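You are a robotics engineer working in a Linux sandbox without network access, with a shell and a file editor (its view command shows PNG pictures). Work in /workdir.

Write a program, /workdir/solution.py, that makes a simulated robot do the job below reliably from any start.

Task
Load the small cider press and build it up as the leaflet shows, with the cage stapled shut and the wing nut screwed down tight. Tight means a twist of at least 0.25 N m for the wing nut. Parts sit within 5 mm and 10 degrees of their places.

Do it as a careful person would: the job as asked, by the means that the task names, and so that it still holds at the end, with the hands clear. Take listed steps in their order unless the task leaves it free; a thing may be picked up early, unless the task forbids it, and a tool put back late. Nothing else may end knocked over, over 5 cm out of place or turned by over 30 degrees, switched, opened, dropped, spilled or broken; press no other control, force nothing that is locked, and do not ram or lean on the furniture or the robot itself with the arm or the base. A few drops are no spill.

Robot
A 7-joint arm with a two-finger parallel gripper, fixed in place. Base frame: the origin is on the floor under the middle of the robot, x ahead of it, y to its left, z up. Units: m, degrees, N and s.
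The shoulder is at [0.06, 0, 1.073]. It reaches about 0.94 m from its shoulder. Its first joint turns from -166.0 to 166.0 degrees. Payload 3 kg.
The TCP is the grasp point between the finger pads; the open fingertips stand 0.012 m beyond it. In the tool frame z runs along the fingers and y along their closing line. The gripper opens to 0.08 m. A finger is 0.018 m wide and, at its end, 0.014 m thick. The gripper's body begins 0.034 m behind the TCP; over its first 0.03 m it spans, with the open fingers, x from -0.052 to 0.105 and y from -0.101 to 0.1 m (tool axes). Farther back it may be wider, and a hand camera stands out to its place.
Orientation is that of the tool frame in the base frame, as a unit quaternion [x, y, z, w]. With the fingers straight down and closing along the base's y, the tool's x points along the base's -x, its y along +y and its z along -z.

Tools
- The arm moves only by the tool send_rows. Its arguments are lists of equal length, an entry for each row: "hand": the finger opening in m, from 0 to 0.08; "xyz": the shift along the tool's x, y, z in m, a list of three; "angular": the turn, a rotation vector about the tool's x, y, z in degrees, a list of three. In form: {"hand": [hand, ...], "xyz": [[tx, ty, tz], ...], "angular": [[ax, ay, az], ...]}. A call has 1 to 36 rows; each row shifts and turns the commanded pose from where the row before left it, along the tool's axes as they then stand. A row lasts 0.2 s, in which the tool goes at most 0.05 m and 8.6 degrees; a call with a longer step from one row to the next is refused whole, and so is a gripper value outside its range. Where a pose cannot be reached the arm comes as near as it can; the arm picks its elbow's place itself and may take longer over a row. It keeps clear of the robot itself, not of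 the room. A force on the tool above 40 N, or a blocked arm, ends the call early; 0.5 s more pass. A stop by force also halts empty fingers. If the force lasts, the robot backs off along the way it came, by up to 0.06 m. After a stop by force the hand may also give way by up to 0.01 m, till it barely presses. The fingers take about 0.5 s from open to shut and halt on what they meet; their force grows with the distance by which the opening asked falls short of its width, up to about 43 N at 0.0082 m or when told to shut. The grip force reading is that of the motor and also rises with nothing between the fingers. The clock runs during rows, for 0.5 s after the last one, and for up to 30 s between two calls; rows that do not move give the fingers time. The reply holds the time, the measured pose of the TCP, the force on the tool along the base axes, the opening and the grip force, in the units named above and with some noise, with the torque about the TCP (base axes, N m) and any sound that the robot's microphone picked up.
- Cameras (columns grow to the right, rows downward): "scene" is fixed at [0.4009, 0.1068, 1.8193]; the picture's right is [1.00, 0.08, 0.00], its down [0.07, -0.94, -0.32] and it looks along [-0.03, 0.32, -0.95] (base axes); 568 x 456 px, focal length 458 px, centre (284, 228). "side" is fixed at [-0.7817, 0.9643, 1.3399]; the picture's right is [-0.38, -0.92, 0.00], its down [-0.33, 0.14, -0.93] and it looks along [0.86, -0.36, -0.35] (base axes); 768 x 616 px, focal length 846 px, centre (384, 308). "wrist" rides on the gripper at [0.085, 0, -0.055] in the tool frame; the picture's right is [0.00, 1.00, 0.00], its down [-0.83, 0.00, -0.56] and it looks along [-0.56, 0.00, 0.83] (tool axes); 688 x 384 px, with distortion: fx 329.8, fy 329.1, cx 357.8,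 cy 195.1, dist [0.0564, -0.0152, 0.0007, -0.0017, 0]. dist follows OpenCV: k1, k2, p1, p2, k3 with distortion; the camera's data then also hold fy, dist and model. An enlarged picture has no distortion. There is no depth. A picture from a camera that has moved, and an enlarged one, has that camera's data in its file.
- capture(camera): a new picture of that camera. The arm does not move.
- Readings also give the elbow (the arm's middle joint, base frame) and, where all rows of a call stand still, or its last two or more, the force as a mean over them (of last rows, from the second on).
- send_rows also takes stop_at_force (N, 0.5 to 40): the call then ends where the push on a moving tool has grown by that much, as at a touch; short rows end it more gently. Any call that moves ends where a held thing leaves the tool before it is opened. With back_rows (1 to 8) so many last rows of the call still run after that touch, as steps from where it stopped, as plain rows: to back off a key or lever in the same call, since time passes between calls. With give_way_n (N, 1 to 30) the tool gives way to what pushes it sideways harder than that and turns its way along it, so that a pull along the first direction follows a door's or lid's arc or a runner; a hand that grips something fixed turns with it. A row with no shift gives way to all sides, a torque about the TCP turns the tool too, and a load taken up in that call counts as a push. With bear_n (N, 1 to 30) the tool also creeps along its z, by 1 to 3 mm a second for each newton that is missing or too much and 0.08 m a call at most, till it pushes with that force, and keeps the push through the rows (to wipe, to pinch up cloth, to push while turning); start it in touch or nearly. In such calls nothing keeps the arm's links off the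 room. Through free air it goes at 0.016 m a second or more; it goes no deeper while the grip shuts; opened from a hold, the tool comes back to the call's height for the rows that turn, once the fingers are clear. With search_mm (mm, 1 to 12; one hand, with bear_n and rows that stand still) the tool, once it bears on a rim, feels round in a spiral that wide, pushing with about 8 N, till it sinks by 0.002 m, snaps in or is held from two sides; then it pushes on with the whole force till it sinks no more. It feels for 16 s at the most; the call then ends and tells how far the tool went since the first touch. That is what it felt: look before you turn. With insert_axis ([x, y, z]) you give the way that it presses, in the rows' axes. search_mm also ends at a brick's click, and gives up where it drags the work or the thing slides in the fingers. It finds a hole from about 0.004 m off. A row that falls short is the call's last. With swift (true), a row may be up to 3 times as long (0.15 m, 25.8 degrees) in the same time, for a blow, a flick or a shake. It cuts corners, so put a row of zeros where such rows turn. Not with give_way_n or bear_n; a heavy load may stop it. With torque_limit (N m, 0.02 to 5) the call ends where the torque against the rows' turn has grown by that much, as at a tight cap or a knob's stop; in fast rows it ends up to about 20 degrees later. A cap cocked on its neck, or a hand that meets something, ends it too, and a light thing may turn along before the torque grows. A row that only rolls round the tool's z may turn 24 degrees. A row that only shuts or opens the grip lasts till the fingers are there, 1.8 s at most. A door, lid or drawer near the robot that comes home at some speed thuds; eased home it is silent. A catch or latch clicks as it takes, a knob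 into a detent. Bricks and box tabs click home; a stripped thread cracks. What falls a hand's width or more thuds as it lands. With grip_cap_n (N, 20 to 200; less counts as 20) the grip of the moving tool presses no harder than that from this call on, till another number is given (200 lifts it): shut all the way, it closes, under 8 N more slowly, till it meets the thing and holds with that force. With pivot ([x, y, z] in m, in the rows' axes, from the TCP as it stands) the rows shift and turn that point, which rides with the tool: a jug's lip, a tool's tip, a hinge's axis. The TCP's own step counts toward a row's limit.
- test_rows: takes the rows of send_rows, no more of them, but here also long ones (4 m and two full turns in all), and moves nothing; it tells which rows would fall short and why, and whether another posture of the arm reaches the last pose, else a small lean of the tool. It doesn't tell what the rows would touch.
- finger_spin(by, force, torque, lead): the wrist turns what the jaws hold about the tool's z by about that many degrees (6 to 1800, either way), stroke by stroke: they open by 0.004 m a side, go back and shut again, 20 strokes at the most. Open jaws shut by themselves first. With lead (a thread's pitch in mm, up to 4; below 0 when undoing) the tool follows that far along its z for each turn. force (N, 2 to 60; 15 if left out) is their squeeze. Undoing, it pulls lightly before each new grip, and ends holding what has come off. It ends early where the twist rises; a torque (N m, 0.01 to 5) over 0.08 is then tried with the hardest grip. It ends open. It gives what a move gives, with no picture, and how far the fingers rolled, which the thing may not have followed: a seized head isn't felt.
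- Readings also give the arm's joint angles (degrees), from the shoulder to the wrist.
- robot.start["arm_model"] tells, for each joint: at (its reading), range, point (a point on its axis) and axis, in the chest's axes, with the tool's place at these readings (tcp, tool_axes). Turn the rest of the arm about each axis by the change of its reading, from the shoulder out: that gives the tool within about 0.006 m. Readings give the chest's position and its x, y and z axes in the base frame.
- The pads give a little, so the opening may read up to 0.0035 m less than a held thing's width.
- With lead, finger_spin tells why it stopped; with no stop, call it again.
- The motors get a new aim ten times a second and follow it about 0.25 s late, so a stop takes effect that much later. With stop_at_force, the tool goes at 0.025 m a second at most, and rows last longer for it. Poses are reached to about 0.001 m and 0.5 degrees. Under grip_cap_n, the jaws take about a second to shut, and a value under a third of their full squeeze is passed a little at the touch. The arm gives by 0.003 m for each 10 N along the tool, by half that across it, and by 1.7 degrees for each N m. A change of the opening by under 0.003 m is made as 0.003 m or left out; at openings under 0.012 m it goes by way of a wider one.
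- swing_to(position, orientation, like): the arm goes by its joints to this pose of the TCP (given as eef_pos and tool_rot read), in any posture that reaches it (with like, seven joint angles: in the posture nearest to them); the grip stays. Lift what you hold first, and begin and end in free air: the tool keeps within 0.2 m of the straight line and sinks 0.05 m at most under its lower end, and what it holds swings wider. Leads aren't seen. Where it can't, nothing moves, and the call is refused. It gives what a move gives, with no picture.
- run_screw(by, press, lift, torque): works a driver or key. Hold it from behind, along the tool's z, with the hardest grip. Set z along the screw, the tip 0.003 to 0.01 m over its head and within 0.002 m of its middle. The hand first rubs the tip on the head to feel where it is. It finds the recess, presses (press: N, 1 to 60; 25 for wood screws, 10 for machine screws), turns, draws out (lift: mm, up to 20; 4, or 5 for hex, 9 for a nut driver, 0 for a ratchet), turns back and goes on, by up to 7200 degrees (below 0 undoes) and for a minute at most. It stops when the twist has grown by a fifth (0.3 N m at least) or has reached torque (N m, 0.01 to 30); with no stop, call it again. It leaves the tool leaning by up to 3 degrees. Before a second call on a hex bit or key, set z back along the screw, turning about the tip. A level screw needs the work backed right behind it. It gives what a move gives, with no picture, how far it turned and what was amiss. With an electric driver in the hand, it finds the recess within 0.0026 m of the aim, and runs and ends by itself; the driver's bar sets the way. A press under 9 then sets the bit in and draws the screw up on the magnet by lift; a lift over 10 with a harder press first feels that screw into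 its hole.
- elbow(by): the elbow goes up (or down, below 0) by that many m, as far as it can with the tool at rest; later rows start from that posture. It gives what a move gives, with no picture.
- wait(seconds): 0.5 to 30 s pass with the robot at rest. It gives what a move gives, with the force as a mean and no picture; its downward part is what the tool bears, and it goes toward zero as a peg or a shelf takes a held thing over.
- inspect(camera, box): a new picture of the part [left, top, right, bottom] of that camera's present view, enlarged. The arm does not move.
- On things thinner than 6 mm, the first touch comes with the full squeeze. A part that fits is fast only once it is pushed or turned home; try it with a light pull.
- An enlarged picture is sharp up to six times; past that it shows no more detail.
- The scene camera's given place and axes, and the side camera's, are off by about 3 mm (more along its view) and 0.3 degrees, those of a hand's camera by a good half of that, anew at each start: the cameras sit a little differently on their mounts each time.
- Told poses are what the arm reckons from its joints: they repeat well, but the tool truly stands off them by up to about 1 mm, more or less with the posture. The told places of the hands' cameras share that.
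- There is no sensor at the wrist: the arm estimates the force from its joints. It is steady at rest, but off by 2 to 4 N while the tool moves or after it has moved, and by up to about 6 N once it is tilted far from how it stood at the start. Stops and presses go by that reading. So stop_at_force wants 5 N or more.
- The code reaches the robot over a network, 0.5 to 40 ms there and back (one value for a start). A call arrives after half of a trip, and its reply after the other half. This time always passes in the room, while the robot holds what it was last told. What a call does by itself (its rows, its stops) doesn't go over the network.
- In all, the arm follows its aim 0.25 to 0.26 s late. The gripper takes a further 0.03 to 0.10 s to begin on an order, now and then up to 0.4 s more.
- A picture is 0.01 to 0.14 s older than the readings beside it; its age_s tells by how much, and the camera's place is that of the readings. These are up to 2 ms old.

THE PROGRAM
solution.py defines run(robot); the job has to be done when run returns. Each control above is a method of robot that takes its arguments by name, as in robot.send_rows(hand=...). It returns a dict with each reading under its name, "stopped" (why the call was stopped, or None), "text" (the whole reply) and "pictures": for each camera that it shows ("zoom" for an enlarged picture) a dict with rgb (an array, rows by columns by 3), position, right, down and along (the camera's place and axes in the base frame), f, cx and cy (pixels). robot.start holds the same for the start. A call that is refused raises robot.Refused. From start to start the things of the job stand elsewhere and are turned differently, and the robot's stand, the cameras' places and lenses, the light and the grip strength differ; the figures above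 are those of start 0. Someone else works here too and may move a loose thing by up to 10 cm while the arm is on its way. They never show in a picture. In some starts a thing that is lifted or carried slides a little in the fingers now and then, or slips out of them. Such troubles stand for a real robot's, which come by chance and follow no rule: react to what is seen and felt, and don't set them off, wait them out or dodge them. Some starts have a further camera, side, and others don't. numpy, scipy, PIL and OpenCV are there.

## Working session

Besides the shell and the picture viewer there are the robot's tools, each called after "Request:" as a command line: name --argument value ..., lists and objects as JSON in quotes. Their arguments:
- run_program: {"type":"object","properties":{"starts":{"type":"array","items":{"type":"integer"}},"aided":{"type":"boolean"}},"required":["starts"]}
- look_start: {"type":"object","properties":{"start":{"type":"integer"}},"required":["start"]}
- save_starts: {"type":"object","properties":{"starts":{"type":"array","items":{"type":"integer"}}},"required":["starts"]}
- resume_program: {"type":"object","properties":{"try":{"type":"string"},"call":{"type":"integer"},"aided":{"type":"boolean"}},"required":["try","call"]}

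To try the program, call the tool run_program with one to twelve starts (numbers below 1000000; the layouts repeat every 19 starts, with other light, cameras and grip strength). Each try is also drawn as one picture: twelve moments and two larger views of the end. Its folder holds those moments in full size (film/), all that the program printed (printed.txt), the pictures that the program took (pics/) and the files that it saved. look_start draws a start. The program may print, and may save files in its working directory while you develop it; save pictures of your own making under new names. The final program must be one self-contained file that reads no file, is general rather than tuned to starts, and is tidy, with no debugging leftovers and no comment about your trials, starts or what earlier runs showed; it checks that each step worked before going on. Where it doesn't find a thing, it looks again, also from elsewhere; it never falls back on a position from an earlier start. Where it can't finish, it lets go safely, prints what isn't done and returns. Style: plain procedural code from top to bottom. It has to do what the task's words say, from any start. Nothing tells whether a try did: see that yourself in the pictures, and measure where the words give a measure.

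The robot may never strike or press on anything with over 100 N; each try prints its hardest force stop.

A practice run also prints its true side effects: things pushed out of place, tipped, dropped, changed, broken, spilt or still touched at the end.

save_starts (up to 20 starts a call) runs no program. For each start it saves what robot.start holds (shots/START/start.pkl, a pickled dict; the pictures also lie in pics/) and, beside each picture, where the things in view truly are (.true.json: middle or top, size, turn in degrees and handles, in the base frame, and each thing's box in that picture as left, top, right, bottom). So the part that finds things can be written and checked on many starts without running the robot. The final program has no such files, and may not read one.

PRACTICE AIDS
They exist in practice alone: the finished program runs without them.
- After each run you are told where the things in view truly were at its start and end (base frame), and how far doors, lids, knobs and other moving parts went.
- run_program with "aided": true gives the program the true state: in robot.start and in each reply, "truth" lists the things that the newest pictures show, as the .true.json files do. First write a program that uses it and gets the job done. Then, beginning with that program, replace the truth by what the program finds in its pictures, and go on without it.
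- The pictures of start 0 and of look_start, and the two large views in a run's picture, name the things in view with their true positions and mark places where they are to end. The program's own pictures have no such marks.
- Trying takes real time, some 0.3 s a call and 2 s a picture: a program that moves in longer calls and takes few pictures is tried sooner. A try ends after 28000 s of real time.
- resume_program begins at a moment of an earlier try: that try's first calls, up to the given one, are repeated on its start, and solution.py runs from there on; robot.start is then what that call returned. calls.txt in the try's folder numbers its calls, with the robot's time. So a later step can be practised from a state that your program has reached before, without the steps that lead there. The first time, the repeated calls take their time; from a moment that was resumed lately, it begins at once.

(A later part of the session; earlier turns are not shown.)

```bash
cd /workdir && cat src/a_head.py src/b_shapes.py src/c_arm.py
```

```text
"""Load a small cider press and build it up as its leaflet shows.

Every thing is modelled as a few convex solids. Their edges are fitted to the
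pictures to find the parts, on the bench, in the hand and in the press, and the
same solids give the clearances from which grasps and ways are chosen.
Shapes are written in mm; everything else is in m, N and degrees.
"""
from itertools import product

import cv2
import numpy as np
from numpy.linalg import inv as inverse
from scipy.sparse.csgraph import dijkstra
from scipy.spatial import ConvexHull
from scipy.spatial.transform import Rotation

MM = 0.001
BENCH = 0.74


# ---------------------------------------------------------------- poses

def shift(x=0.0, y=0.0, z=0.0):
    pose = np.eye(4)
    pose[:3, 3] = x, y, z
    return pose


def turn(x=0.0, y=0.0, z=0.0):
    """The pose of a rotation vector in degrees."""
    pose = np.eye(4)
    pose[:3, :3] = cv2.Rodrigues(np.radians([x, y, z]))[0]
    return pose


def raised(pose, height):
    return shift(z=height) @ pose


def apply(pose, points):
    return np.asarray(points) @ pose[:3, :3].T + pose[:3, 3]


def rotation_of(pose):
    return Rotation.from_matrix(pose[:3, :3]).as_rotvec(degrees=True)


def yaw_of(pose):
    return np.degrees(np.arctan2(pose[1, 0], pose[0, 0]))


def tilt_of(pose):
    return np.degrees(np.arccos(np.clip(pose[2, 2], -1, 1)))


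def wrap(angle):
    return (angle + 180) % 360 - 180


def apart(a, b):
    """Distance and angle between two poses."""
    return np.linalg.norm(a[:3, 3] - b[:3, 3]), np.linalg.norm(rotation_of(inverse(a) @ b))


def between(a, b, share):
    out = a @ turn(*(share * rotation_of(inverse(a) @ b)))
    out[:3, 3] = a[:3, 3] + share * (b[:3, 3] - a[:3, 3])
    return out


def unit(vectors):
    return vectors / (np.linalg.norm(vectors, axis=-1, keepdims=True) + 1e-12)


# ---------------------------------------------------------------- shapes

def circle(radius, x=0, y=0, corners=32):
    angles = np.arange(corners) * 2 * np.pi / corners
    return np.c_[x + radius * np.cos(angles), y + radius * np.sin(angles)]


def rectangle(x0, x1, y0, y1):
    return np.array([[x0, y0], [x1, y0], [x1, y1], [x0, y1]], float)


def half_moon(radius, flat):
    first = np.arcsin(flat / radius)
    angles = np.linspace(first, np.pi - first, 17)
    return radius * np.c_[np.cos(angles), np.sin(angles)]


def spun(outline, angle):
    return outline @ turn(z=angle)[:2, :2].T


def level(outline, z):
    return np.c_[outline, np.full(len(outline), z)]


def prism(outline, z0, z1):
    return np.vstack([level(outline, z0), level(outline, z1)])


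def box(x0, x1, y0, y1, z0, z1):
    return prism(rectangle(x0, x1, y0, y1), z0, z1)


def loop(outline, z):
    """A closed line drawn on a level face."""
    return level(np.vstack([outline, outline[:1]]), z)


def make_shape(solids, lines=(), hoops=(), plain=(), step=1.5, crease=35):
    """Face planes and edge samples of the convex hulls of some point sets.

    An edge between faces that meet at less than the crease angle shows only
    as an outline. Lines are edges drawn on faces that look up, and hoops are
    edges drawn on faces that look away from the z axis. Plain solids show no edges.
    """
    edges, planes = [], []
    solids, shown = [*solids, *plain], len(solids)
    for number, points in enumerate(solids):
        hull = ConvexHull(points * MM)
        normals = hull.equations[:, :3]
        planes.append(np.unique(hull.equations.round(6), axis=0))
        for i, (corners, neighbours) in enumerate(zip(hull.simplices, hull.neighbors)):
            for k, j in enumerate(neighbours):
                bend = normals[i] @ normals[j]
                if i < j and bend < 0.99995 and number < shown:
                    a, b = hull.points[np.delete(corners, k)]
                    edges.append((a, b, normals[i], normals[j], bend < np.cos(np.radians(crease))))
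    up = np.array([0.0, 0.0, 1.0])
    for line in lines:
        edges += [(a * MM, b * MM, up, -up, True) for a, b in zip(line[:-1], line[1:])]
    for line in hoops:
        edges += [(a * MM, b * MM, *[unit((a + b) * [1, 1, 0])] * 2, True) for a, b in zip(line[:-1], line[1:])]
    a, b, left, right, sharp = map(np.array, zip(*edges))
    counts = np.maximum(1, np.round(np.linalg.norm(b - a, axis=1) / (step * MM))).astype(int)
    edge = np.repeat(np.arange(len(edges)), counts)
    share = np.concatenate([(np.arange(n) + 0.5) / n for n in counts])
    points = a[edge] + share[:, None] * (b - a)[edge]
    corners = np.vstack(solids) * MM
    cells = np.unique((points / (3 * MM)).round(), axis=0, return_index=True)[1]
    low, high = corners.min(0), corners.max(0)
    return dict(points=points, along=unit(b - a)[edge], left=left[edge], right=right[edge], sharp=sharp[edge],
                solids=[s * MM for s in solids], corners=corners, probes=np.vstack([corners, points[cells]]),
                planes=np.vstack(planes), first=np.cumsum([0] + [len(p) for p in planes[:-1]]),
                low=low, high=high, middle=(low + high) / 2, radius=np.linalg.norm(high - low) / 2)


def rounded(x0, x1, y0, y1, z0, z1, r):
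    """A box with its edges rounded off."""
    sets = [(r, r, 0), (r, 0, r), (0, r, r), (r, 0.3 * r, 0.3 * r), (0.3 * r, r, 0.3 * r), (0.3 * r, 0.3 * r, r)]
    return np.vstack([box(x0 + a, x1 - a, y0 + b, y1 - b, z0 + c, z1 - c) for a, b, c in sets])


def bundle_layer(inset, z):
    tips = np.array([[50.5 - inset, 8.9 + inset], [47 - inset, 8 + inset]])
    return level(np.vstack([half_moon(54 - inset, 12.5 + inset / 2), tips, tips * [-1, 1]]), z)


FLOOR, SPINDLE_TOP = 44, 201
SLAT_ANGLES = 19.2 * np.arange(-4, 5)
EYE_X, EYE_Y, EYE_TOP = 76, 10, 85
LEG_LENGTH = 21

SHAPES = {
    'press': make_shape(
        [np.vstack([prism(circle(6.1, corners=24), 48, SPINDLE_TOP - 4), level(circle(4.1, corners=24), SPINDLE_TOP)])],
        [loop(circle(radius, corners=48), 53) for radius in (86, 81.85)]
        + [loop(spun(rectangle(*r), a), 48) for r in ((8, 52.1, -6.5, 6.5), (52.1, 72.1, -2.5, 2.5)) for a in (0, 180)],
        plain=[prism(circle(85.9, corners=48), 36, 48), box(-12, 12, -106, -80, 36, 53)]
        + [prism(spun(rectangle(81, 84.3, -17, 17), a), 48, 52.9) for a in np.arange(0, 360, 22.5)]
        + [np.vstack([level(spun(rectangle(66, 96, -10, 10), a), 0), level(spun(rectangle(66, 78, -10, 10), a), 36)]) for a in (-30, 90, 210)]),
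    'leaflet': make_shape([np.array([[x, y, z] for x in (-209, 209) for y, z in ((0, 0), (0, 4), (135, 270), (190, 0))], float)],
                          step=4),
    'bundle': make_shape(
        [np.vstack([bundle_layer(*layer) for layer in ((5, 0), (1.5, 1.5), (0, 5), (0, 57), (1.5, 60.5), (5, 62))])],
        [level(np.array([[x, 12], [x, 47]]), 62) for x in (-18, 18)], crease=60),
    'cage': make_shape(
        [prism(spun(np.array([[-8.9, 57], [8.9, 57], [9.7, 64.3], [-9.7, 64.3]]), a), 0, 92) for a in SLAT_ANGLES]
        + [prism(circle(7.2, x, EYE_Y, 20), 72.3, EYE_TOP) for x in (-EYE_X, EYE_X)],
        [loop(circle(3.6, x, EYE_Y, 16), EYE_TOP) for x in (-EYE_X, EYE_X)],
        [level(half_moon(65.5, 5), z) for z in (11.5, 24.5, 72.5)]),
    'staple': make_shape(
        [rounded(-5, 5, -14, 14, 0, 24, 2.5)]
        + [np.vstack([prism(circle(2.4, 0, y, 12), 4 - LEG_LENGTH, 0), level(circle(0.7, 0, y, 12), -LEG_LENGTH)])
           for y in (-EYE_Y, EYE_Y)], step=0.8, crease=60),
    'holder': make_shape([box(-22, 22, -55, 55, 0, 26)]),
    'board': make_shape(
        [prism(half_moon(55, 7), 0, 12), box(-39, 39, 18, 32, 12, 32)]
        + [box(x0, x1, 18, 32, 32, 36.5) for x0, x1 in ((-39, -30.3), (-8, 8), (30.3, 39))]),
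    'block': make_shape([box(-9, 9, -48, 48, 0, 20)]),
    'plate': make_shape([prism(circle(28), 0, 8), prism(circle(14), 8, 21)], [loop(circle(6.7), 21)], step=1),
    'nut': make_shape([prism(circle(13), 0, 20), rounded(11, 29, -4, 4, 7.5, 30, 3), rounded(-29, -11, -4, 4, 7.5, 30, 3)],
                      [loop(circle(6.3), 20)], step=1, crease=60),
}

# The gripper in the tool frame: body, the box and the camera on it, and the last link. A finger is given at no opening.
HAND = make_shape([
    np.vstack([box(-15.5, 15.5, -92, 92, -35, -34), box(-18, 18, -101, 101, -102, -42), prism(circle(32, corners=12), -110, -92)]),
    box(-52, -29, -16, 16, -81, -44),
    np.array([[x, y, z] for x, z in ((95, -48), (109, -67), (89, -84), (74, -65)) for y in (-14, 14)], float),
    np.array([[x, y, z] for x, z in ((30, -92), (32, -101), (82, -79), (78, -69)) for y in (-6, 6)], float),
    prism(circle(45, corners=12), -220, -110), prism(spun(rectangle(0, 94, -30, 30), -45), -148, -110)], step=3)
FINGER = make_shape([
    np.vstack([box(-9, 9, 0, 14.5, -5.5, 9.7), box(-6.7, 6.7, 0, 14.5, 0, 12)]),
    np.vstack([box(-9, 9, 7, 14.5, -6, -5.5), box(-10.3, 10.3, 10, 25.5, -34, -22)])])


def fingers(tool, opening):
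    return [(FINGER, tool @ turn(z=angle) @ shift(y=opening / 2)) for angle in (0, 180)]


def gripper(tool, opening):
    return [(HAND, tool)] + fingers(tool, opening)


def body(thing):
    return SHAPES[thing['kind']], thing['pose']


def middle_of(thing):
    return apply(thing['pose'], SHAPES[thing['kind']]['middle'])


def gap_to_points(shape, points, most):
    """Distance of the nearest point from a shape, in the shape's frame; never more than most."""
    near = points[((points > shape['low'] - most) & (points < shape['high'] + most)).all(1)]
    if not len(near):
        return most
    heights = near @ shape['planes'][:, :3].T + shape['planes'][:, 3]
    return min(most, np.maximum.reduceat(heights, shape['first'], axis=1).min())


def clearance(movers, obstacles, most=0.02):
    """The least gap between two lists of (shape, pose); below 0 where they overlap."""
    for shape, pose in movers:
        centre = apply(pose, shape['middle'])
        for other, other_pose in obstacles:
            reach = max(most, 0.001)
            if np.linalg.norm(centre - apply(other_pose, other['middle'])) < shape['radius'] + other['radius'] + reach:
                relative = inverse(other_pose) @ pose
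                most = min(most, gap_to_points(other, apply(relative, shape['probes']), reach),
                           gap_to_points(shape, apply(inverse(relative), other['probes']), reach))
    return most


def lowest(bodies):
    """Height of the lowest corner above the bench."""
    return min(apply(pose, shape['corners'])[:, 2].min() for shape, pose in bodies) - BENCH


# ---------------------------------------------------------------- the arm

REACH = 0.7145  # from the shoulder to the wrist joint, with the elbow still a little bent
# The forearm as balls: how far back from the wrist joint, how far along that joint's axis, and the radius.
FOREARM = np.array([[0, 0, 66], [0, 75, 60], [70, 80, 50], [135, 65, 50], [190, 15, 64], [270, 0, 62]]) * MM


def read_arm(w, reply):
    """Take the readings of a reply into the world's state."""
    tool = shift(*reply['eef_pos'])
    tool[:3, :3] = Rotation.from_quat(reply['tool_rot']).as_matrix()
    w.update(tool=tool, joints=np.array(reply['joint angles'], float), width=reply['grip_width'],
             force=np.array(reply.get('mean force', reply['force']), float), moment=np.array(reply['moment'], float),
             stopped=reply['stopped'], said=reply['text'])


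def arm_chain(start):
    """Joint axes and tool pose in the base frame, at the readings of the start."""
    model = start['arm_model']
    chest = shift(*start['chest position'])
    chest[:3, :3] = np.array(start['chest axes']).T
    tool = shift(*model['tcp'])
    tool[:3, :3] = Rotation.from_matrix(np.array(model['tool_axes']).T).as_matrix()
    return dict(at=np.array(model['at']), limits=np.array(model['range']), points=apply(chest, model['point']),
                axes=unit(np.array(model['axis']) @ chest[:3, :3].T), tool=chest @ tool)


def forward(chain, joints):
    """Tool pose, and the point and axis of each joint, at these joint angles."""
    rotation, offset = np.eye(3), np.zeros(3)
    points, axes = np.empty((7, 3)), np.empty((7, 3))
    for i, angle in enumerate(np.radians(joints - chain['at'])):
        points[i], axes[i] = rotation @ chain['points'][i] + offset, rotation @ chain['axes'][i]
        rotation = rotation @ cv2.Rodrigues(chain['axes'][i] * angle)[0]
        offset = points[i] - rotation @ chain['points'][i]
    moved = shift(*offset)
    moved[:3, :3] = rotation
    return moved @ chain['tool'], points, axes


def solve_joints(chain, pose, joints, swivel=0.8):
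    """Joint angles near the given ones that reach a pose with some room to spare, or None."""
    if wrist_distance(chain, pose) > REACH + 0.002:
        return None
    low, high = chain['limits'].T + np.array([[6], [-6]])
    low[3] = 33
    joints, ease = np.clip(joints, low, high), np.array([1, 1, swivel, 1, 1, 1, 1])
    for _ in range(40):
        now, points, axes = forward(chain, joints)
        twist = cv2.Rodrigues(pose[:3, :3] @ now[:3, :3].T)[0].ravel()
        error = np.r_[pose[:3, 3] - now[:3, 3], 0.3 * twist]
        if np.linalg.norm(error) < 0.0005:
            return joints
        jacobian = np.vstack([np.cross(axes, now[:3, 3] - points).T, 0.3 * axes.T]) * ease
        step = jacobian.T @ np.linalg.solve(jacobian @ jacobian.T + 2e-5 * np.eye(6), error) * ease
        joints = np.clip(joints + np.degrees(step) / max(1, np.abs(step).max() / 0.35), low, high)
    return None


def wrist_distance(chain, pose):
    """The least distance from the shoulder to the wrist joint with the tool at a pose."""
    behind = inverse(pose)[:3] @ np.r_[chain['points'][0], 1] - [0, 0, -0.207]
    return np.hypot(np.hypot(behind[0], behind[1]) - 0.088, behind[2])


def bearing(chain, point):
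    """Direction and level distance of a point from the shoulder."""
    x, y = (point - chain['points'][0])[:2]
    return np.degrees(np.arctan2(y, x)), np.hypot(x, y)


def elbow_aside(chain, joints):
    """How far the elbow stands from the upright plane through the shoulder and the wrist."""
    points = forward(chain, joints)[1]
    return abs((points[3] - points[0]) @ turn(z=bearing(chain, points[4])[0])[:3, 1])


def twist_and_lean(pose):
    """Split a tool's orientation into a yaw and a lean from straight down."""
    axis = np.cross([0, 0, -1], pose[:3, 2])
    lean = unit(axis) * np.degrees(np.arccos(np.clip(-pose[2, 2], -1, 1)))
    yaw = yaw_of(turn(*-lean) @ pose)
    return yaw, turn(z=-yaw)[:3, :3] @ lean


def tool_pose(point, yaw, lean=0.0):
    """The tool at a point, its x towards yaw; a lean above 0 lifts the camera's side."""
    return shift(*point) @ turn(z=yaw) @ turn(x=180) @ turn(y=lean)


def posture(chain, pose):
    """The usual posture for a pose, elbow up, or None where it is out of reach."""
    azimuth = bearing(chain, apply(pose, [0, 0, -0.207]))[0]
    roll = wrap(225 + azimuth - twist_and_lean(pose)[0]) - 45
    for seed in [roll] + ([roll - 360 * np.sign(roll + 45)] if abs(roll + 45) > 150 else []):
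        joints = solve_joints(chain, pose, np.array([azimuth, 35, 0, 90, 0, 55, seed]), swivel=0.2)
        if joints is not None and elbow_aside(chain, joints) < 0.08:
            return joints
    return None


def arm_clearance(chain, joints, obstacles, most):
    """The least gap between the forearm and wrist, taken as balls, and the obstacles or the bench."""
    _, points, axes = forward(chain, joints)
    balls = np.vstack([points[4] + FOREARM[:, :2] @ [-axes[4], axes[5]], points[6] - np.outer([0.09, 0.145], axes[6])])
    radii = np.r_[FOREARM[:, 2], 0.052, 0.054]
    for shape, pose in obstacles:
        local = apply(inverse(pose), balls)
        for ball, radius in zip(local, radii):
            if np.linalg.norm(ball - shape['middle']) < shape['radius'] + radius + most:
                nearest = np.linalg.norm(ball - shape['probes'], axis=1).min()
                if shape['radius'] > 0.2:
                    nearest = min(nearest, gap_to_points(shape, ball[None], 0.1))
                most = min(most, nearest - radius)
    return min(most, (balls[:, 2] - radii).min() - BENCH)


def send(w, poses, opening=None, **options):
    """Send one row for each pose. Returns False if the call was stopped."""
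    if opening is not None:
        w['opening'] = float(np.clip(opening, 0, 0.08))
    for first in range(0, len(poses), 36):
        rows = poses[first:first + 36]
        steps = [inverse(a) @ b for a, b in zip([w['aim']] + rows, rows)]
        read_arm(w, w['robot'].send_rows(hand=[w['opening']] * len(steps), xyz=[s[:3, 3].tolist() for s in steps],
                                         angular=[rotation_of(s).tolist() for s in steps], **options))
        distance, angle = apart(rows[-1], w['tool'])
        if w['stopped'] or distance > 0.012 or angle > 4:
            w['aim'] = w['tool']
            return False
        w['aim'] = rows[-1]
    return True


def move(w, poses, step=0.04, opening=None, **options):
    """Go through the poses in rows of at most this length (one, or one for each pose). Returns False if stopped on the way."""
    poses = [w['aim']] + list(poses)
    distances, angles = np.transpose(list(map(apart, poses, poses[1:])))
    lengths = np.maximum(distances / step, angles / np.minimum(8, 1 + 250 * step))
    rows, done = [], 0
    for i in range(1, len(poses)):
        bends = i == len(poses) - 1 or unit(poses[i][:3, 3] - poses[i - 1][:3, 3]) @ unit(poses[i + 1][:3, 3] - poses[i][:3, 3]) < 0.95
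        if bends:
            marks = np.r_[0, np.cumsum(lengths[done:i])] + 1e-9 * np.arange(i - done + 1)
            count = max(1, int(np.ceil(marks[-1] - 1e-6)))
            for place in np.interp(np.arange(1, count + 1) * marks[-1] / count, marks, np.arange(done, i + 1)):
                k = min(int(place), i - 1)
                rows.append(between(poses[k], poses[k + 1], place - k))
            done = i
    return send(w, rows, opening, **options)


def settle(w):
    """In free air, take up what is left between the pose aimed at and the one reached."""
    goal = w['aim']
    for _ in range(2):
        distance, angle = apart(goal, w['tool'])
        if distance < 0.0006 and angle < 0.45:
            break
        w['aim'] = between(goal, w['tool'], 0.8)
        if not send(w, [goal, goal], stop_at_force=8):
            break


def set_fingers(w, opening, **options):
    send(w, [w['aim']], opening, **options)


def obstacles_of(w, without=()):
    return [body(t) for t in w['things'] if t is not w['held'] and not any(t is other for other in without)]


def carried(w, tool):
    """The gripper and what it holds, with the tool at a pose."""
    bodies = gripper(tool, max(w['width'], w['opening']))
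    if w['held']:
        bodies.append((SHAPES[w['held']['kind']], tool @ w['held']['in_hand']))
    return bodies


# ---------------------------------------------------------------- finding a way

PER_DEGREE = 0.004  # a state is the tool's point, yaw and lean, the angles counted as this many m a degree


def state_of(chain, pose, joints):
    """The state of a pose. Its yaw is not wrapped, so that it tells how the last joint stands."""
    yaw, lean = twist_and_lean(pose)
    near = 180 + bearing(chain, pose[:3, 3])[0] - joints[6]
    return np.r_[pose[:3, 3], np.r_[near + wrap(yaw - near), lean[:2]] * PER_DEGREE]


def pose_of(state):
    return shift(*state[:3]) @ turn(z=state[3] / PER_DEGREE) @ turn(*state[4:] / PER_DEGREE) @ turn(x=180)


def room_at(w, pose, obstacles):
    bodies = carried(w, pose)
    return min(clearance(bodies, obstacles), lowest(bodies), bearing(w['chain'], pose[:3, 3])[1] - 0.3)


def joints_at(w, state, obstacles, joints=None):
    """Joint angles that reach a state with the arm clear, or None."""
    chain, azimuth = w['chain'], bearing(w['chain'], state[:3])[0]
    if joints is None:
        joints = np.array([azimuth, 35, 0, 90, 0, 55, 180 + azimuth - state[3] / PER_DEGREE])
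    joints = solve_joints(chain, pose_of(state), joints, swivel=0.4)
    return joints if joints is not None and arm_clearance(chain, joints, obstacles, 0.005) >= 0.004 else None


def leg_between(w, a, b, obstacles, needed):
    """The (pose, room) pairs along a straight line between two (state, joints), or else the state at which it is blocked."""
    (start, joints), (end, last_joints) = a, b
    length, done, states, rooms = np.linalg.norm(end - start), 0.0, [], [0.008]
    while done < length:
        done = min(length, done + max(0.008, 1.6 * rooms[-1]))
        states.append(start + (end - start) * done / length)
        rooms.append(room_at(w, pose_of(states[-1]), obstacles))
        if rooms[-1] < needed(states[-1]):
            return None, states[-1]
    for state in states:
        joints = joints_at(w, state, obstacles, joints)
        if joints is None:
            return None, state
    if abs(joints[6] - last_joints[6]) > 90:
        return None, (start + end) / 2
    return list(zip(map(pose_of, states), rooms[1:])), None


def passes_near(states, point):
    """For each two states, whether the line between them passes near a point."""
    lines, offsets = states - states[:, None], (point - states)[:, None]
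    shares = np.clip((lines * offsets).sum(2) / ((lines ** 2).sum(2) + 1e-12), 0, 1)
    return np.linalg.norm(offsets - shares[..., None] * lines, axis=2) < 0.025


def via_states(chain, nodes, attempt):
    """States that a way may pass: at first in rows above the straight line, then scattered about those known to be free."""
    start, end = nodes[0][0], nodes[1][0]
    low, high = sorted((start[2], end[2]))
    if attempt == 0:
        heights = np.unique(np.r_[np.arange(high, low - 0.001, -0.035), np.arange(high, high + 0.2, 0.035)])
        shares = np.linspace(0, 1, int(np.clip(np.linalg.norm(end - start) / 0.13, 2, 7)) + 1)
        states = np.array([(start + share * (end - start)) * [1, 1, 0, 1, 1, 1] + [0, 0, z, 0, 0, 0] for share in shares for z in heights])
        pulls = np.zeros(len(states))
    else:
        chance = np.random.default_rng(attempt)
        states = np.array([nodes[i][0] for i in chance.integers(len(nodes), size=50)])
        states += chance.normal([0, 0, 0.015, 0, 0, 0], [0.025, 0.025, 0.025, 0.06, 0.01, 0.03], states.shape)
        pulls = chance.uniform(0, 0.06, len(states))
    for state, pull in zip(states, pulls):
        azimuth, radius = bearing(chain, state[:3])
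        wanted = max(radius - pull, min(0.42, bearing(chain, start[:3])[1], bearing(chain, end[:3])[1]))
        state[:2] += (wanted - radius) * turn(z=azimuth)[:2, 0]
    return states


def find_way(w, goal, goal_joints):
    """A short and low way to the goal, as (pose, room) pairs, or None.

    The best way through a net of states is tried leg by leg, and those near a
    block are shunned. Above its ends a way may be as narrow as it is there.
    """
    chain, obstacles = w['chain'], obstacles_of(w)
    nodes = [(state_of(chain, pose, joints), joints) for pose, joints in ((w['aim'], w['joints']), (goal, goal_joints))]
    columns = [[room_at(w, raised(pose, height), obstacles) for height in np.arange(0, 0.1, 0.015)] for pose in (w['aim'], goal)]
    ends = [(state, min(rooms[0], max(min(rooms), 0.003)) - 0.0015) for (state, _), rooms in zip(nodes, columns)]
    legs = {}

    def needed(state):
        return min(0.016, *(room + 0.25 * np.linalg.norm(np.delete(state - end, 2)) for end, room in ends))

    for attempt in range(7):
        for state in via_states(chain, nodes, attempt):
            joints = joints_at(w, state, obstacles) if room_at(w, pose_of(state), obstacles) >= needed(state) else None
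            if joints is not None:
                nodes.append((state, joints))
        states = np.array([state for state, _ in nodes])
        lengths, heights = np.linalg.norm(states - states[:, None], axis=2), (states[:, 2] + states[:, 2:3]) / 2 - BENCH
        plain = 0.02 + lengths * (1 + 4 * heights * bool(w['held']) + (1 + attempt) * lengths)
        costs = plain + 0.1 * sum(passes_near(states, block) for _, block in legs.values() if block is not None)
        for _ in range(80):
            for pair, (_, block) in legs.items():
                costs[pair] = plain[pair] if block is None else np.inf
            before, route = dijkstra(costs, indices=0, return_predecessors=True)[1], [1]
            if before[1] < 0:
                break
            while route[0]:
                route.insert(0, before[route[0]])
            for pair in zip(route, route[1:]):
                if pair not in legs:
                    legs[pair] = leg_between(w, nodes[pair[0]], nodes[pair[1]], obstacles, needed)
                if legs[pair][1] is not None:
                    costs += 0.1 * passes_near(states, legs[pair][1])
                    break
            else:
                return [step for pair in zip(route, route[1:]) for step in legs[pair][0]]
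    return None


def travel(w, goal):
    """Go to a pose round everything, slowly where there is little room. Returns False if it doesn't get there."""
    goal_joints = posture(w['chain'], goal)
    for _ in range(3):
        way = None if goal_joints is None else find_way(w, goal, goal_joints)
        if way is None:
            return False
        steps = np.clip([2.2 * room for _, room in way], 0.008, 0.028 if w['held'] else 0.045)
        arrived = not way or move(w, [pose for pose, _ in way], steps)
        if w['stopped']:
            return False
        if elbow_aside(w['chain'], w['joints']) > 0.08:
            read_arm(w, w['robot'].elbow(by=0.15))
        if arrived:
            return True
    return False
```

```bash
cd /workdir && cat src/d_vision.py src/e_find.py
```

```text
# ---------------------------------------------------------------- pictures

def camera_pose(picture):
    pose = shift(*picture['position'])
    pose[:3, :3] = Rotation.from_matrix(np.c_[picture['right'], picture['down'], picture['along']]).as_matrix()
    return pose


def make_view(w, camera, picture):
    """A picture with its camera's pose, put right by what is known of that camera's mount."""
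    told = camera_pose(picture)
    view = dict(camera=camera, told=told, pose=told @ w['mount_error'][camera], f=picture['f'],
                centre=np.array([picture['cx'], picture['cy']]), rgb=picture['rgb'], hand=[],
                log=cv2.GaussianBlur(np.log(picture['rgb'].astype(np.float32) + 15), (0, 0), 0.7))
    if camera == 'wrist':
        view['tool'] = told @ inverse(w['mount'])
        view['hand'] = fingers(view['tool'], w['width'])
    return view


def project(view, points):
    local = apply(inverse(view['pose']), points)
    return view['centre'] + view['f'] * local[..., :2] / np.maximum(local[..., 2:], 1e-3)


def on_level(view, pixels, z):
    """Where the rays through some pixels meet the level z."""
    flat = (np.atleast_2d(pixels) - view['centre']) / view['f']
    rays = np.c_[flat, np.ones(len(flat))] @ view['pose'][:3, :3].T
    return view['pose'][:3, 3] + rays * (z - view['pose'][2, 3]) / np.minimum(rays[:, 2:], -1e-3)


def in_picture(view, pixels, border=3):
    return ((pixels > border) & (pixels < np.array(view['rgb'].shape[1::-1]) - border)).all(-1)


def enlarge(w, camera, centre, width):
    """A new picture of a part of a camera's view, so many pixels wide."""
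    size = np.array(w['lens'][camera]['rgb'].shape[1::-1])
    span = size * np.clip(width / size[0], 1 / 6, 1)
    corner = np.clip(centre - span / 2, 0, size - span)
    reply = w['robot'].inspect(camera=camera, box=[int(round(v)) for v in (*corner, *(corner + span))])
    return make_view(w, camera, reply['pictures']['zoom'])


def wrist_view(w, points=None, border=25):
    """A picture from the wrist, enlarged about some points if given."""
    lens = w['lens']['wrist']
    size = np.array(lens['rgb'].shape[1::-1])
    if points is None:
        return enlarge(w, 'wrist', size / 2, size[0])
    whole = dict(pose=w['tool'] @ w['mount'], f=lens['f'], centre=np.array([lens['cx'], lens['cy']]))
    pixels = np.clip(project(whole, points), 0, size)
    low, high = pixels.min(0) - border, pixels.max(0) + border
    return enlarge(w, 'wrist', (low + high) / 2, ((high - low) / size).max() * size[0])


def scene_view(w, points):
    """One sharp picture of the part of the scene camera's view that holds the points, joined from enlarged ones."""
    lens = w['lens']['scene']
    size = np.array(lens['rgb'].shape[1::-1])
    whole = dict(pose=camera_pose(lens), f=lens['f'], centre=np.array([lens['cx'], lens['cy']]))
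    pixels = np.clip(project(whole, points), 0, size)
    low, high = pixels.min(0), pixels.max(0)
    scale = (lens['position'][2] - BENCH) / lens['f'] / MM
    span = size / scale
    centre = (whole['centre'] - low) * scale
    joined = np.zeros((*((high - low) * scale).astype(int)[::-1], 3), np.uint8)
    columns, rows = (np.linspace(a + s / 2, b - s / 2, int(np.ceil((b - a) / (0.96 * s)))) for a, b, s in zip(low, high, span))
    for x in columns:
        for y in rows:
            tile = enlarge(w, 'scene', np.array([x, y]), span[0])
            k = lens['f'] * scale / tile['f']
            warp = np.c_[k * np.eye(2), centre - 0.5 - k * (tile['centre'] - 0.5)]
            cv2.warpAffine(tile['rgb'], warp, joined.shape[1::-1], joined, borderMode=cv2.BORDER_TRANSPARENT)
    return make_view(w, 'scene', dict(lens, rgb=joined, f=lens['f'] * scale, cx=centre[0], cy=centre[1]))


# ---------------------------------------------------------------- fitting shapes to edges

def hidden(points, eye, shape, pose):
    """Which points a shape hides from the eye."""
    back = inverse(pose)
    points, eye = apply(back, points), apply(back, eye)
    rays = unit(eye - points)
    near = np.linalg.norm(np.cross(shape['middle'] - points, rays), axis=1) < shape['radius']
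    out = np.zeros(len(points), bool)
    if near.any():
        slope = rays[near] @ shape['planes'][:, :3].T
        slope[np.abs(slope) < 1e-9] = 1e-9
        meet = -(points[near] @ shape['planes'][:, :3].T + shape['planes'][:, 3] + 1e-4) / slope
        enter = np.maximum.reduceat(np.where(slope < 0, meet, 0), shape['first'], axis=1)
        leave = np.minimum.reduceat(np.where(slope > 0, meet, 9), shape['first'], axis=1)
        out[near] = (np.maximum(enter, 0) < leave).any(1)
    return out


def seen_edges(view, shape, pose, others=(), most=700):
    """The edge samples of a shape that a view shows: points, pixels, normals in the picture, and which lie on an outline."""
    eye = view['pose'][:3, 3]
    rays = unit(apply(inverse(pose), eye) - shape['points'])
    left, right = (shape['left'] * rays).sum(1) > 0, (shape['right'] * rays).sum(1) > 0
    index = np.flatnonzero(((left ^ right) | (shape['sharp'] & left)) & (np.abs((shape['along'] * rays).sum(1)) < 0.9))
    index = index[in_picture(view, project(view, apply(pose, shape['points'][index])))]
    index = index[::1 + len(index) // most]
    for other, other_pose in [(shape, pose), *others]:
        index = index[~hidden(apply(pose, shape['points'][index]), eye, other, other_pose)]
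    points = apply(pose, shape['points'][index])
    pixels = project(view, points)
    along = unit(project(view, points + 1e-4 * shape['along'][index] @ pose[:3, :3].T) - pixels)
    return points, pixels, along[:, ::-1] * [-1, 1], (left ^ right)[index]


def nearest_edges(view, pixels, normals, spread):
    """Along each normal, the offset to the picture's nearest strong edge, and its strength from 0 to 1."""
    offsets = np.arange(-2.5 * spread - 1, 2.5 * spread + 1.01, 0.5)
    profile = 0
    for aside in (-1.5, 0, 1.5):
        places = (pixels + aside * normals[:, ::-1] * [-1, 1] - 0.5)[:, None] + offsets[:, None] * normals[:, None]
        profile = profile + cv2.remap(view['log'], places.astype(np.float32), None, cv2.INTER_LINEAR, borderMode=cv2.BORDER_REPLICATE) / 3
    slope = np.linalg.norm(profile[:, 2:] - profile[:, :-2], axis=2)
    before, here, after = slope[:, :-2], slope[:, 1:-1], slope[:, 2:]
    offsets = offsets[2:-2] + 0.25 * (before - after) / np.minimum(before - 2 * here + after, -1e-6)
    peaks = here * ((here >= before) & (here > after))
    best = np.arange(len(pixels)), (peaks ** 2 / (peaks ** 2 + 0.15 ** 2) * np.exp(-0.5 * (offsets / spread) ** 2)).argmax(1)
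    return offsets[best] * (peaks[best] > 0), peaks[best] ** 2 / (peaks[best] ** 2 + 0.06 ** 2)


def pixels_per_mm(view, point):
    return view['f'] * MM / np.linalg.norm(point - view['pose'][:3, 3])


def edge_terms(view, shape, pose, others, spread):
    """Edge points, the pixels that each goes along its normal per m that it moves, its offset and its weight."""
    points, pixels, normals, _ = seen_edges(view, shape, pose, others)
    if not len(points):
        return points, points, np.zeros(0), np.zeros(0)
    spread = max(1.3, spread * pixels_per_mm(view, points.mean(0)))
    offsets, strength = nearest_edges(view, pixels, normals, spread)
    local = apply(inverse(view['pose']), points)
    slopes = np.c_[normals, -(normals * local[:, :2]).sum(1) / local[:, 2]] * view['f'] / local[:, 2:]
    return points, slopes @ view['pose'][:3, :3].T, offsets, strength / (1 + (2 * offsets / spread) ** 2)


def motion_terms(points, slopes, frame):
    """Pixels per mm of shift and per degree of turn about the axes of a frame."""
    axes = frame[:3, :3]
    return np.c_[slopes @ axes * MM, np.radians(np.cross(points - frame[:3, 3], slopes) @ axes)]


def nudge(change):
    return shift(*(change[:3] * MM)) @ turn(*change[3:])


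ON_BENCH = np.array([30, 30, 0.01, 0.01, 0.01, 30])
SPREADS = (3, 2, 1.5, 1, 0.7, 0.5, 0.5)


def fit_motion(view, bodies, frame, freedom, others=(), spreads=SPREADS):
    """The motion that lays some bodies together on to the edges of a picture.

    The freedom tells how far they may shift (mm) and turn (degrees) along the
    axes of the frame, and the spreads how far (mm) edges are sought in each round.
    """
    motion, total, stiffness = np.eye(4), np.zeros(6), 4 / np.asarray(freedom, float) ** 2
    for spread in spreads:
        matrix, vector = np.diag(stiffness), -stiffness * total
        moved = [(shape, motion @ pose) for shape, pose in bodies]
        for i, (shape, pose) in enumerate(moved):
            points, slopes, offsets, weights = edge_terms(view, shape, pose, [*moved[:i], *moved[i + 1:], *others, *view['hand']], spread)
            terms = motion_terms(points, slopes, motion @ frame)
            matrix, vector = matrix + terms.T @ (terms * weights[:, None]), vector + terms.T @ (weights * offsets)
        change = np.linalg.solve(matrix, vector) * (1.3 if spread > 1 else 1)
        motion, total = motion @ frame @ nudge(change) @ inverse(frame), total + change
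    return motion


def fit(view, shape, pose, others=(), freedom=ON_BENCH, spreads=SPREADS):
    """The pose near a given one at which a shape lies on the edges of a picture."""
    return fit_motion(view, [(shape, pose)], shift(*apply(pose, shape['middle'])), freedom, others, spreads) @ pose


def edge_support(view, shape, pose, others=()):
    """From 0 to 1, how well a picture bears out a shape's outlines at a pose."""
    points, pixels, normals, outline = seen_edges(view, shape, pose, [*others, *view['hand']])
    if not outline.any():
        return 0.0
    tolerance = max(1.3, 0.6 * pixels_per_mm(view, points.mean(0)))
    offsets, strength = nearest_edges(view, pixels[outline], normals[outline], 1.5 * tolerance)
    return float((strength * np.exp(-0.5 * (offsets / tolerance) ** 2)).sum() / max(outline.sum(), 40))


def calibrate(views, press):
    """Fit the error of a camera's mount together with the place of the press. Returns both."""
    error, total = np.eye(4), np.zeros(12)
    stiffness = 10 / np.array([2, 2, 2, 0.2, 0.2, 0.2, *ON_BENCH]) ** 2
    for spread in (6, 5, 4, 3, 3, 2, 2, 1.5, 1.5, 1, 1, 1, 0.7, 0.7):
        matrix, vector = np.diag(stiffness), -stiffness * total
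        for view in views:
            view['pose'] = view['told'] @ error
            points, slopes, offsets, weights = edge_terms(view, SHAPES['press'], press, view['hand'], spread)
            terms = np.c_[-motion_terms(points, slopes, view['pose']), motion_terms(points, slopes, press)]
            matrix, vector = matrix + terms.T @ (terms * weights[:, None]), vector + terms.T @ (weights * offsets)
        change = np.linalg.solve(matrix, vector)
        error, press, total = error @ nudge(change[:6]), press @ nudge(change[6:]), total + change
    return error, press


# ---------------------------------------------------------------- finding things

# Log red/green, log green/blue and log green of each thing against the bench's wood: the mean and the spread.
COLOURS = {
    'press': ((0.75, -0.1, -0.8), (0.25, 0.12, 0.5)), 'plate': ((0.73, -0.12, -0.75), (0.22, 0.1, 0.4)),
    'leaflet': ((-0.19, -0.22, 0.5), (0.07, 0.08, 0.5)), 'nut': ((-0.2, -0.25, -0.95), (0.11, 0.13, 0.4)),
    'bundle': ((-0.02, 0.25, 0.42), (0.06, 0.07, 0.35)), 'cage': ((0.12, 0.13, -0.2), (0.08, 0.13, 0.5)),
    'block': ((0.21, 0.09, -0.3), (0.07, 0.09, 0.35)), 'board': ((0.065, 0.14, 0.1), (0.06, 0.06, 0.45)),
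    'holder': ((0, 0.125, 0.47), (0.05, 0.06, 0.3)), 'staple': ((0, 0.55, 0.5), (0.1, 0.15, 0.5)),
    'bench': ((0, 0.02, 0), (0.08, 0.08, 0.6)), 'iron': ((-0.2, -0.25, -1.15), (0.15, 0.18, 0.6)),
}
SYMMETRY = dict(plate=10, nut=180, block=180, holder=180, staple=180)


def likeness(view, kind):
    """From 0 to 1, how much each pixel has the colour of a kind of thing."""
    if 'tones' not in view:
        tones = view['log'] @ np.float32([[1, 0, 0], [-1, 1, 1], [0, -1, 0]])
        some = tones[::4, ::4].reshape(-1, 3)
        wood = some[(some[:, 0] > 0) & (some[:, 0] < 0.4) & (some[:, 1] > 0.12) & (some[:, 1] < 0.45)]
        view['tones'] = tones - np.median(wood if len(wood) > 50 else some, axis=0)
    mean, spread = np.float32(COLOURS[kind])
    return np.exp(-0.5 * (((view['tones'] - mean) / spread) ** 2).sum(2))


def bench_mask(view):
    """The hull of the largest wooden face in a picture."""
    wood = cv2.morphologyEx((likeness(view, 'bench') > 0.3).astype(np.uint8), cv2.MORPH_OPEN, np.ones((7, 7)))
    outlines = cv2.findContours(wood, cv2.RETR_EXTERNAL, cv2.CHAIN_APPROX_SIMPLE)[0]
    if view['camera'] == 'wrist' or not outlines:
        return np.ones_like(wood)
    return cv2.dilate(cv2.fillConvexPoly(wood * 0, cv2.convexHull(max(outlines, key=cv2.contourArea)), 1), np.ones((15, 15)))


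def silhouette(view, bodies):
    mask = np.zeros(view['rgb'].shape[:2], np.uint8)
    for shape, pose in bodies:
        for solid in shape['solids']:
            cv2.fillConvexPoly(mask, cv2.convexHull(np.clip(project(view, apply(pose, solid)), -9999, 9999).astype(np.int32)), 1)
    return mask > 0


def sample(image, pixels):
    return cv2.remap(image, (pixels - 0.5).astype(np.float32), None, cv2.INTER_LINEAR)


def edge_field(view):
    """The direction of the edges as a doubled angle, near 1 in length where they are strong."""
    if 'field' not in view:
        slope = (cv2.Sobel(view['log'], -1, 1, 0) + 1j * cv2.Sobel(view['log'], -1, 0, 1)) / 8
        field = (slope ** 2).sum(2) / ((np.abs(slope) ** 2).sum(2) + 0.045 ** 2)
        blur = 1.3 * max(1, pixels_per_mm(view, on_level(view, view['centre'], BENCH + 0.03)[0]))
        view['field'] = cv2.GaussianBlur(np.dstack([field.real, field.imag]).astype(np.float32), (0, 0), blur)
    return view['field']


def grid(reach, step):
    line = np.arange(-reach, reach + step / 2, step)
    return np.stack([*np.meshgrid(line, line), np.zeros((len(line), len(line)))], axis=2)


def shifts_within(reach, step):
    return grid(reach, step).reshape(-1, 3)


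def colour_spots(view, kind, centre, reach, others, count, height=None):
    """The places on the bench, about a centre, that have most of a thing's colour."""
    shape, step = SHAPES[kind], 4 * MM
    points = grid(reach, step) + [*centre[:2], BENCH + (0.7 * shape['high'][2] if height is None else height)]
    free, pixels = bench_mask(view) * ~silhouette(view, [*others, *view['hand']]), project(view, points)
    colour, edges = (cv2.GaussianBlur(sample(image * free, pixels), (0, 0), 0.25 * shape['radius'] / step)
                     for image in (likeness(view, kind), np.linalg.norm(edge_field(view), axis=2) ** 2))
    amount = colour * np.sqrt(edges)
    spots = []
    while len(spots) < count and amount.max() > 0.01:
        spots.append(points.reshape(-1, 3)[amount.argmax()])
        amount[np.linalg.norm(points - spots[-1], axis=2) < 0.7 * shape['radius']] = 0
    return spots


def match_edges(view, shape, poses, shifts, others=(), count=1):
    """Of all the poses with all the shifts, the few that lay most of a shape's edges on the picture's."""
    found, covered = [], silhouette(view, [*others, *view['hand']]).astype(np.float32)
    for pose in poses:
        points, _, normals, outline = seen_edges(view, shape, pose, most=220)
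        if len(points) > 10:
            pixels = project(view, shifts[:, None] + points)
            doubled = np.c_[normals[:, 0] ** 2 - normals[:, 1] ** 2, 2 * normals.prod(1)] * (0.5 + outline[:, None])
            field = sample(edge_field(view), pixels) * (1 - sample(covered, pixels))[..., None]
            marks = np.einsum('spk,pk->s', field, doubled) / (0.5 + outline).sum()
            found.append((marks.max(), shift(*shifts[marks.argmax()]) @ pose))
    return [pose for _, pose in sorted(found, key=lambda f: -f[0])[:count]]


def evidence(view, kind, pose, others=()):
    """From 0 to 1, how well a picture bears out a thing at a pose, by its outlines and its colour."""
    shape = SHAPES[kind]
    whole = silhouette(view, [(shape, pose)])
    seen = whole & ~silhouette(view, [*others, *view['hand']])
    if seen.sum() < max(30, 0.3 * whole.sum()):
        return 0.0
    mark = edge_support(view, shape, pose, others) * min(1, likeness(view, kind)[seen].mean() / 0.4)
    if kind == 'cage':
        eyes = apply(pose, np.vstack([level(circle(5.4, x, EYE_Y, 12), EYE_TOP) for x in (-EYE_X, EYE_X)]) * MM)
        mark *= 0.6 + sample(likeness(view, 'iron'), project(view, eyes)[None]).mean()
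    return mark


def search(view, kind, centre, reach, others, rests=(np.eye(4),)):
    """Where a thing of a kind most likely lies on the bench about a centre: (evidence, pose)."""
    shape = SHAPES[kind]
    shifts = shifts_within(0.45 * shape['radius'] + 0.006, 2.5 * MM)
    turns = np.arange(0, SYMMETRY.get(kind, 360), np.clip(0.4 / shape['radius'], 6, 10))
    best = 0.0, None
    for spot in colour_spots(view, kind, centre, reach, others, 5):
        for rest in rests:
            middle = apply(rest, shape['middle'])
            poses = [shift(*spot[:2], BENCH) @ turn(z=angle) @ shift(*-middle[:2]) @ rest for angle in turns]
            poses = [fit(view, shape, pose, others) for pose in match_edges(view, shape, poses, shifts, others, 3)]
            if kind == 'cage' and poses:
                poses += [fit(view, shape, poses[0] @ turn(z=angle), others) for angle in SLAT_ANGLES[[2, 3, 5, 6]]]
            found = [(evidence(view, kind, pose, others), pose) for pose in poses if clearance([(shape, pose)], others, 0) > -0.006]
            best = max([best, *found], key=lambda f: f[0])
        if best[0] > 0.6:
            break
    return best


def find_parts(view, kinds, centre, reach, others):
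    """Find things of these kinds. The surest are taken first, so that they don't distract from the rest."""
    found, missing = [], list(kinds)
    for needed in (0.5, 0.4, 0.3):
        for kind in list(missing):
            mark, pose = search(view, kind, centre, reach, others + [body(thing) for thing in found])
            if mark > needed:
                found.append(dict(kind=kind, pose=pose))
                missing.remove(kind)
    return found


def find_press(view, chain, centre, reach):
    """The press by its red tray, with its spout on the robot's side; None if the picture doesn't show it."""
    shape = SHAPES['press']
    for spot in colour_spots(view, 'press', centre, reach, [], 1, FLOOR * MM):
        poses = [shift(*spot[:2], BENCH) @ turn(z=angle) for angle in bearing(chain, spot)[0] - 90 + np.arange(-88, 89, 4)]
        pose = match_edges(view, shape, poses, shifts_within(0.02, 2.5 * MM))[0]
        pose = fit(view, shape, pose)
        if evidence(view, 'press', pose) > 0.2:
            return pose
    return None


def find_leaflet(view, press):
    """The leaflet that stands behind the press: (evidence, pose)."""
    shape, paper = SHAPES['leaflet'], cv2.GaussianBlur(likeness(view, 'leaflet'), (0, 0), 2)
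    along, up = np.linspace(-0.2, 0.2, 30), np.linspace(0.05, 0.6, 8)
    inside = np.vstack([level(np.c_[along, 0 * along + 0.006], 0.012), *[np.outer(up, [0, 0.135, 0.27]) + [x, 0, 0] for x in (-0.203, 0.203)]])
    outside = np.vstack([level(np.c_[along, 0 * along - 0.008], 0), *[np.outer(up, [0, 0.135, 0.27]) + [x, 0, 0] for x in (-0.219, 0.219)]])
    shifts = grid(0.3, 5 * MM)[40:100].reshape(-1, 3) @ press[:3, :3].T
    found = []
    for angle in range(-30, 31, 2):
        pose = press @ shift(y=0.2) @ turn(z=angle)
        marks = sum(sign * sample(paper, project(view, shifts[:, None] + apply(pose, points))).mean(1)
                    for sign, points in ((1, inside), (-1, outside)))
        found.append((marks.max(), shift(*shifts[marks.argmax()]) @ pose))
    mark, pose = max(found, key=lambda f: f[0])
    return mark, fit(view, shape, pose, spreads=(4, 3, 2))
```

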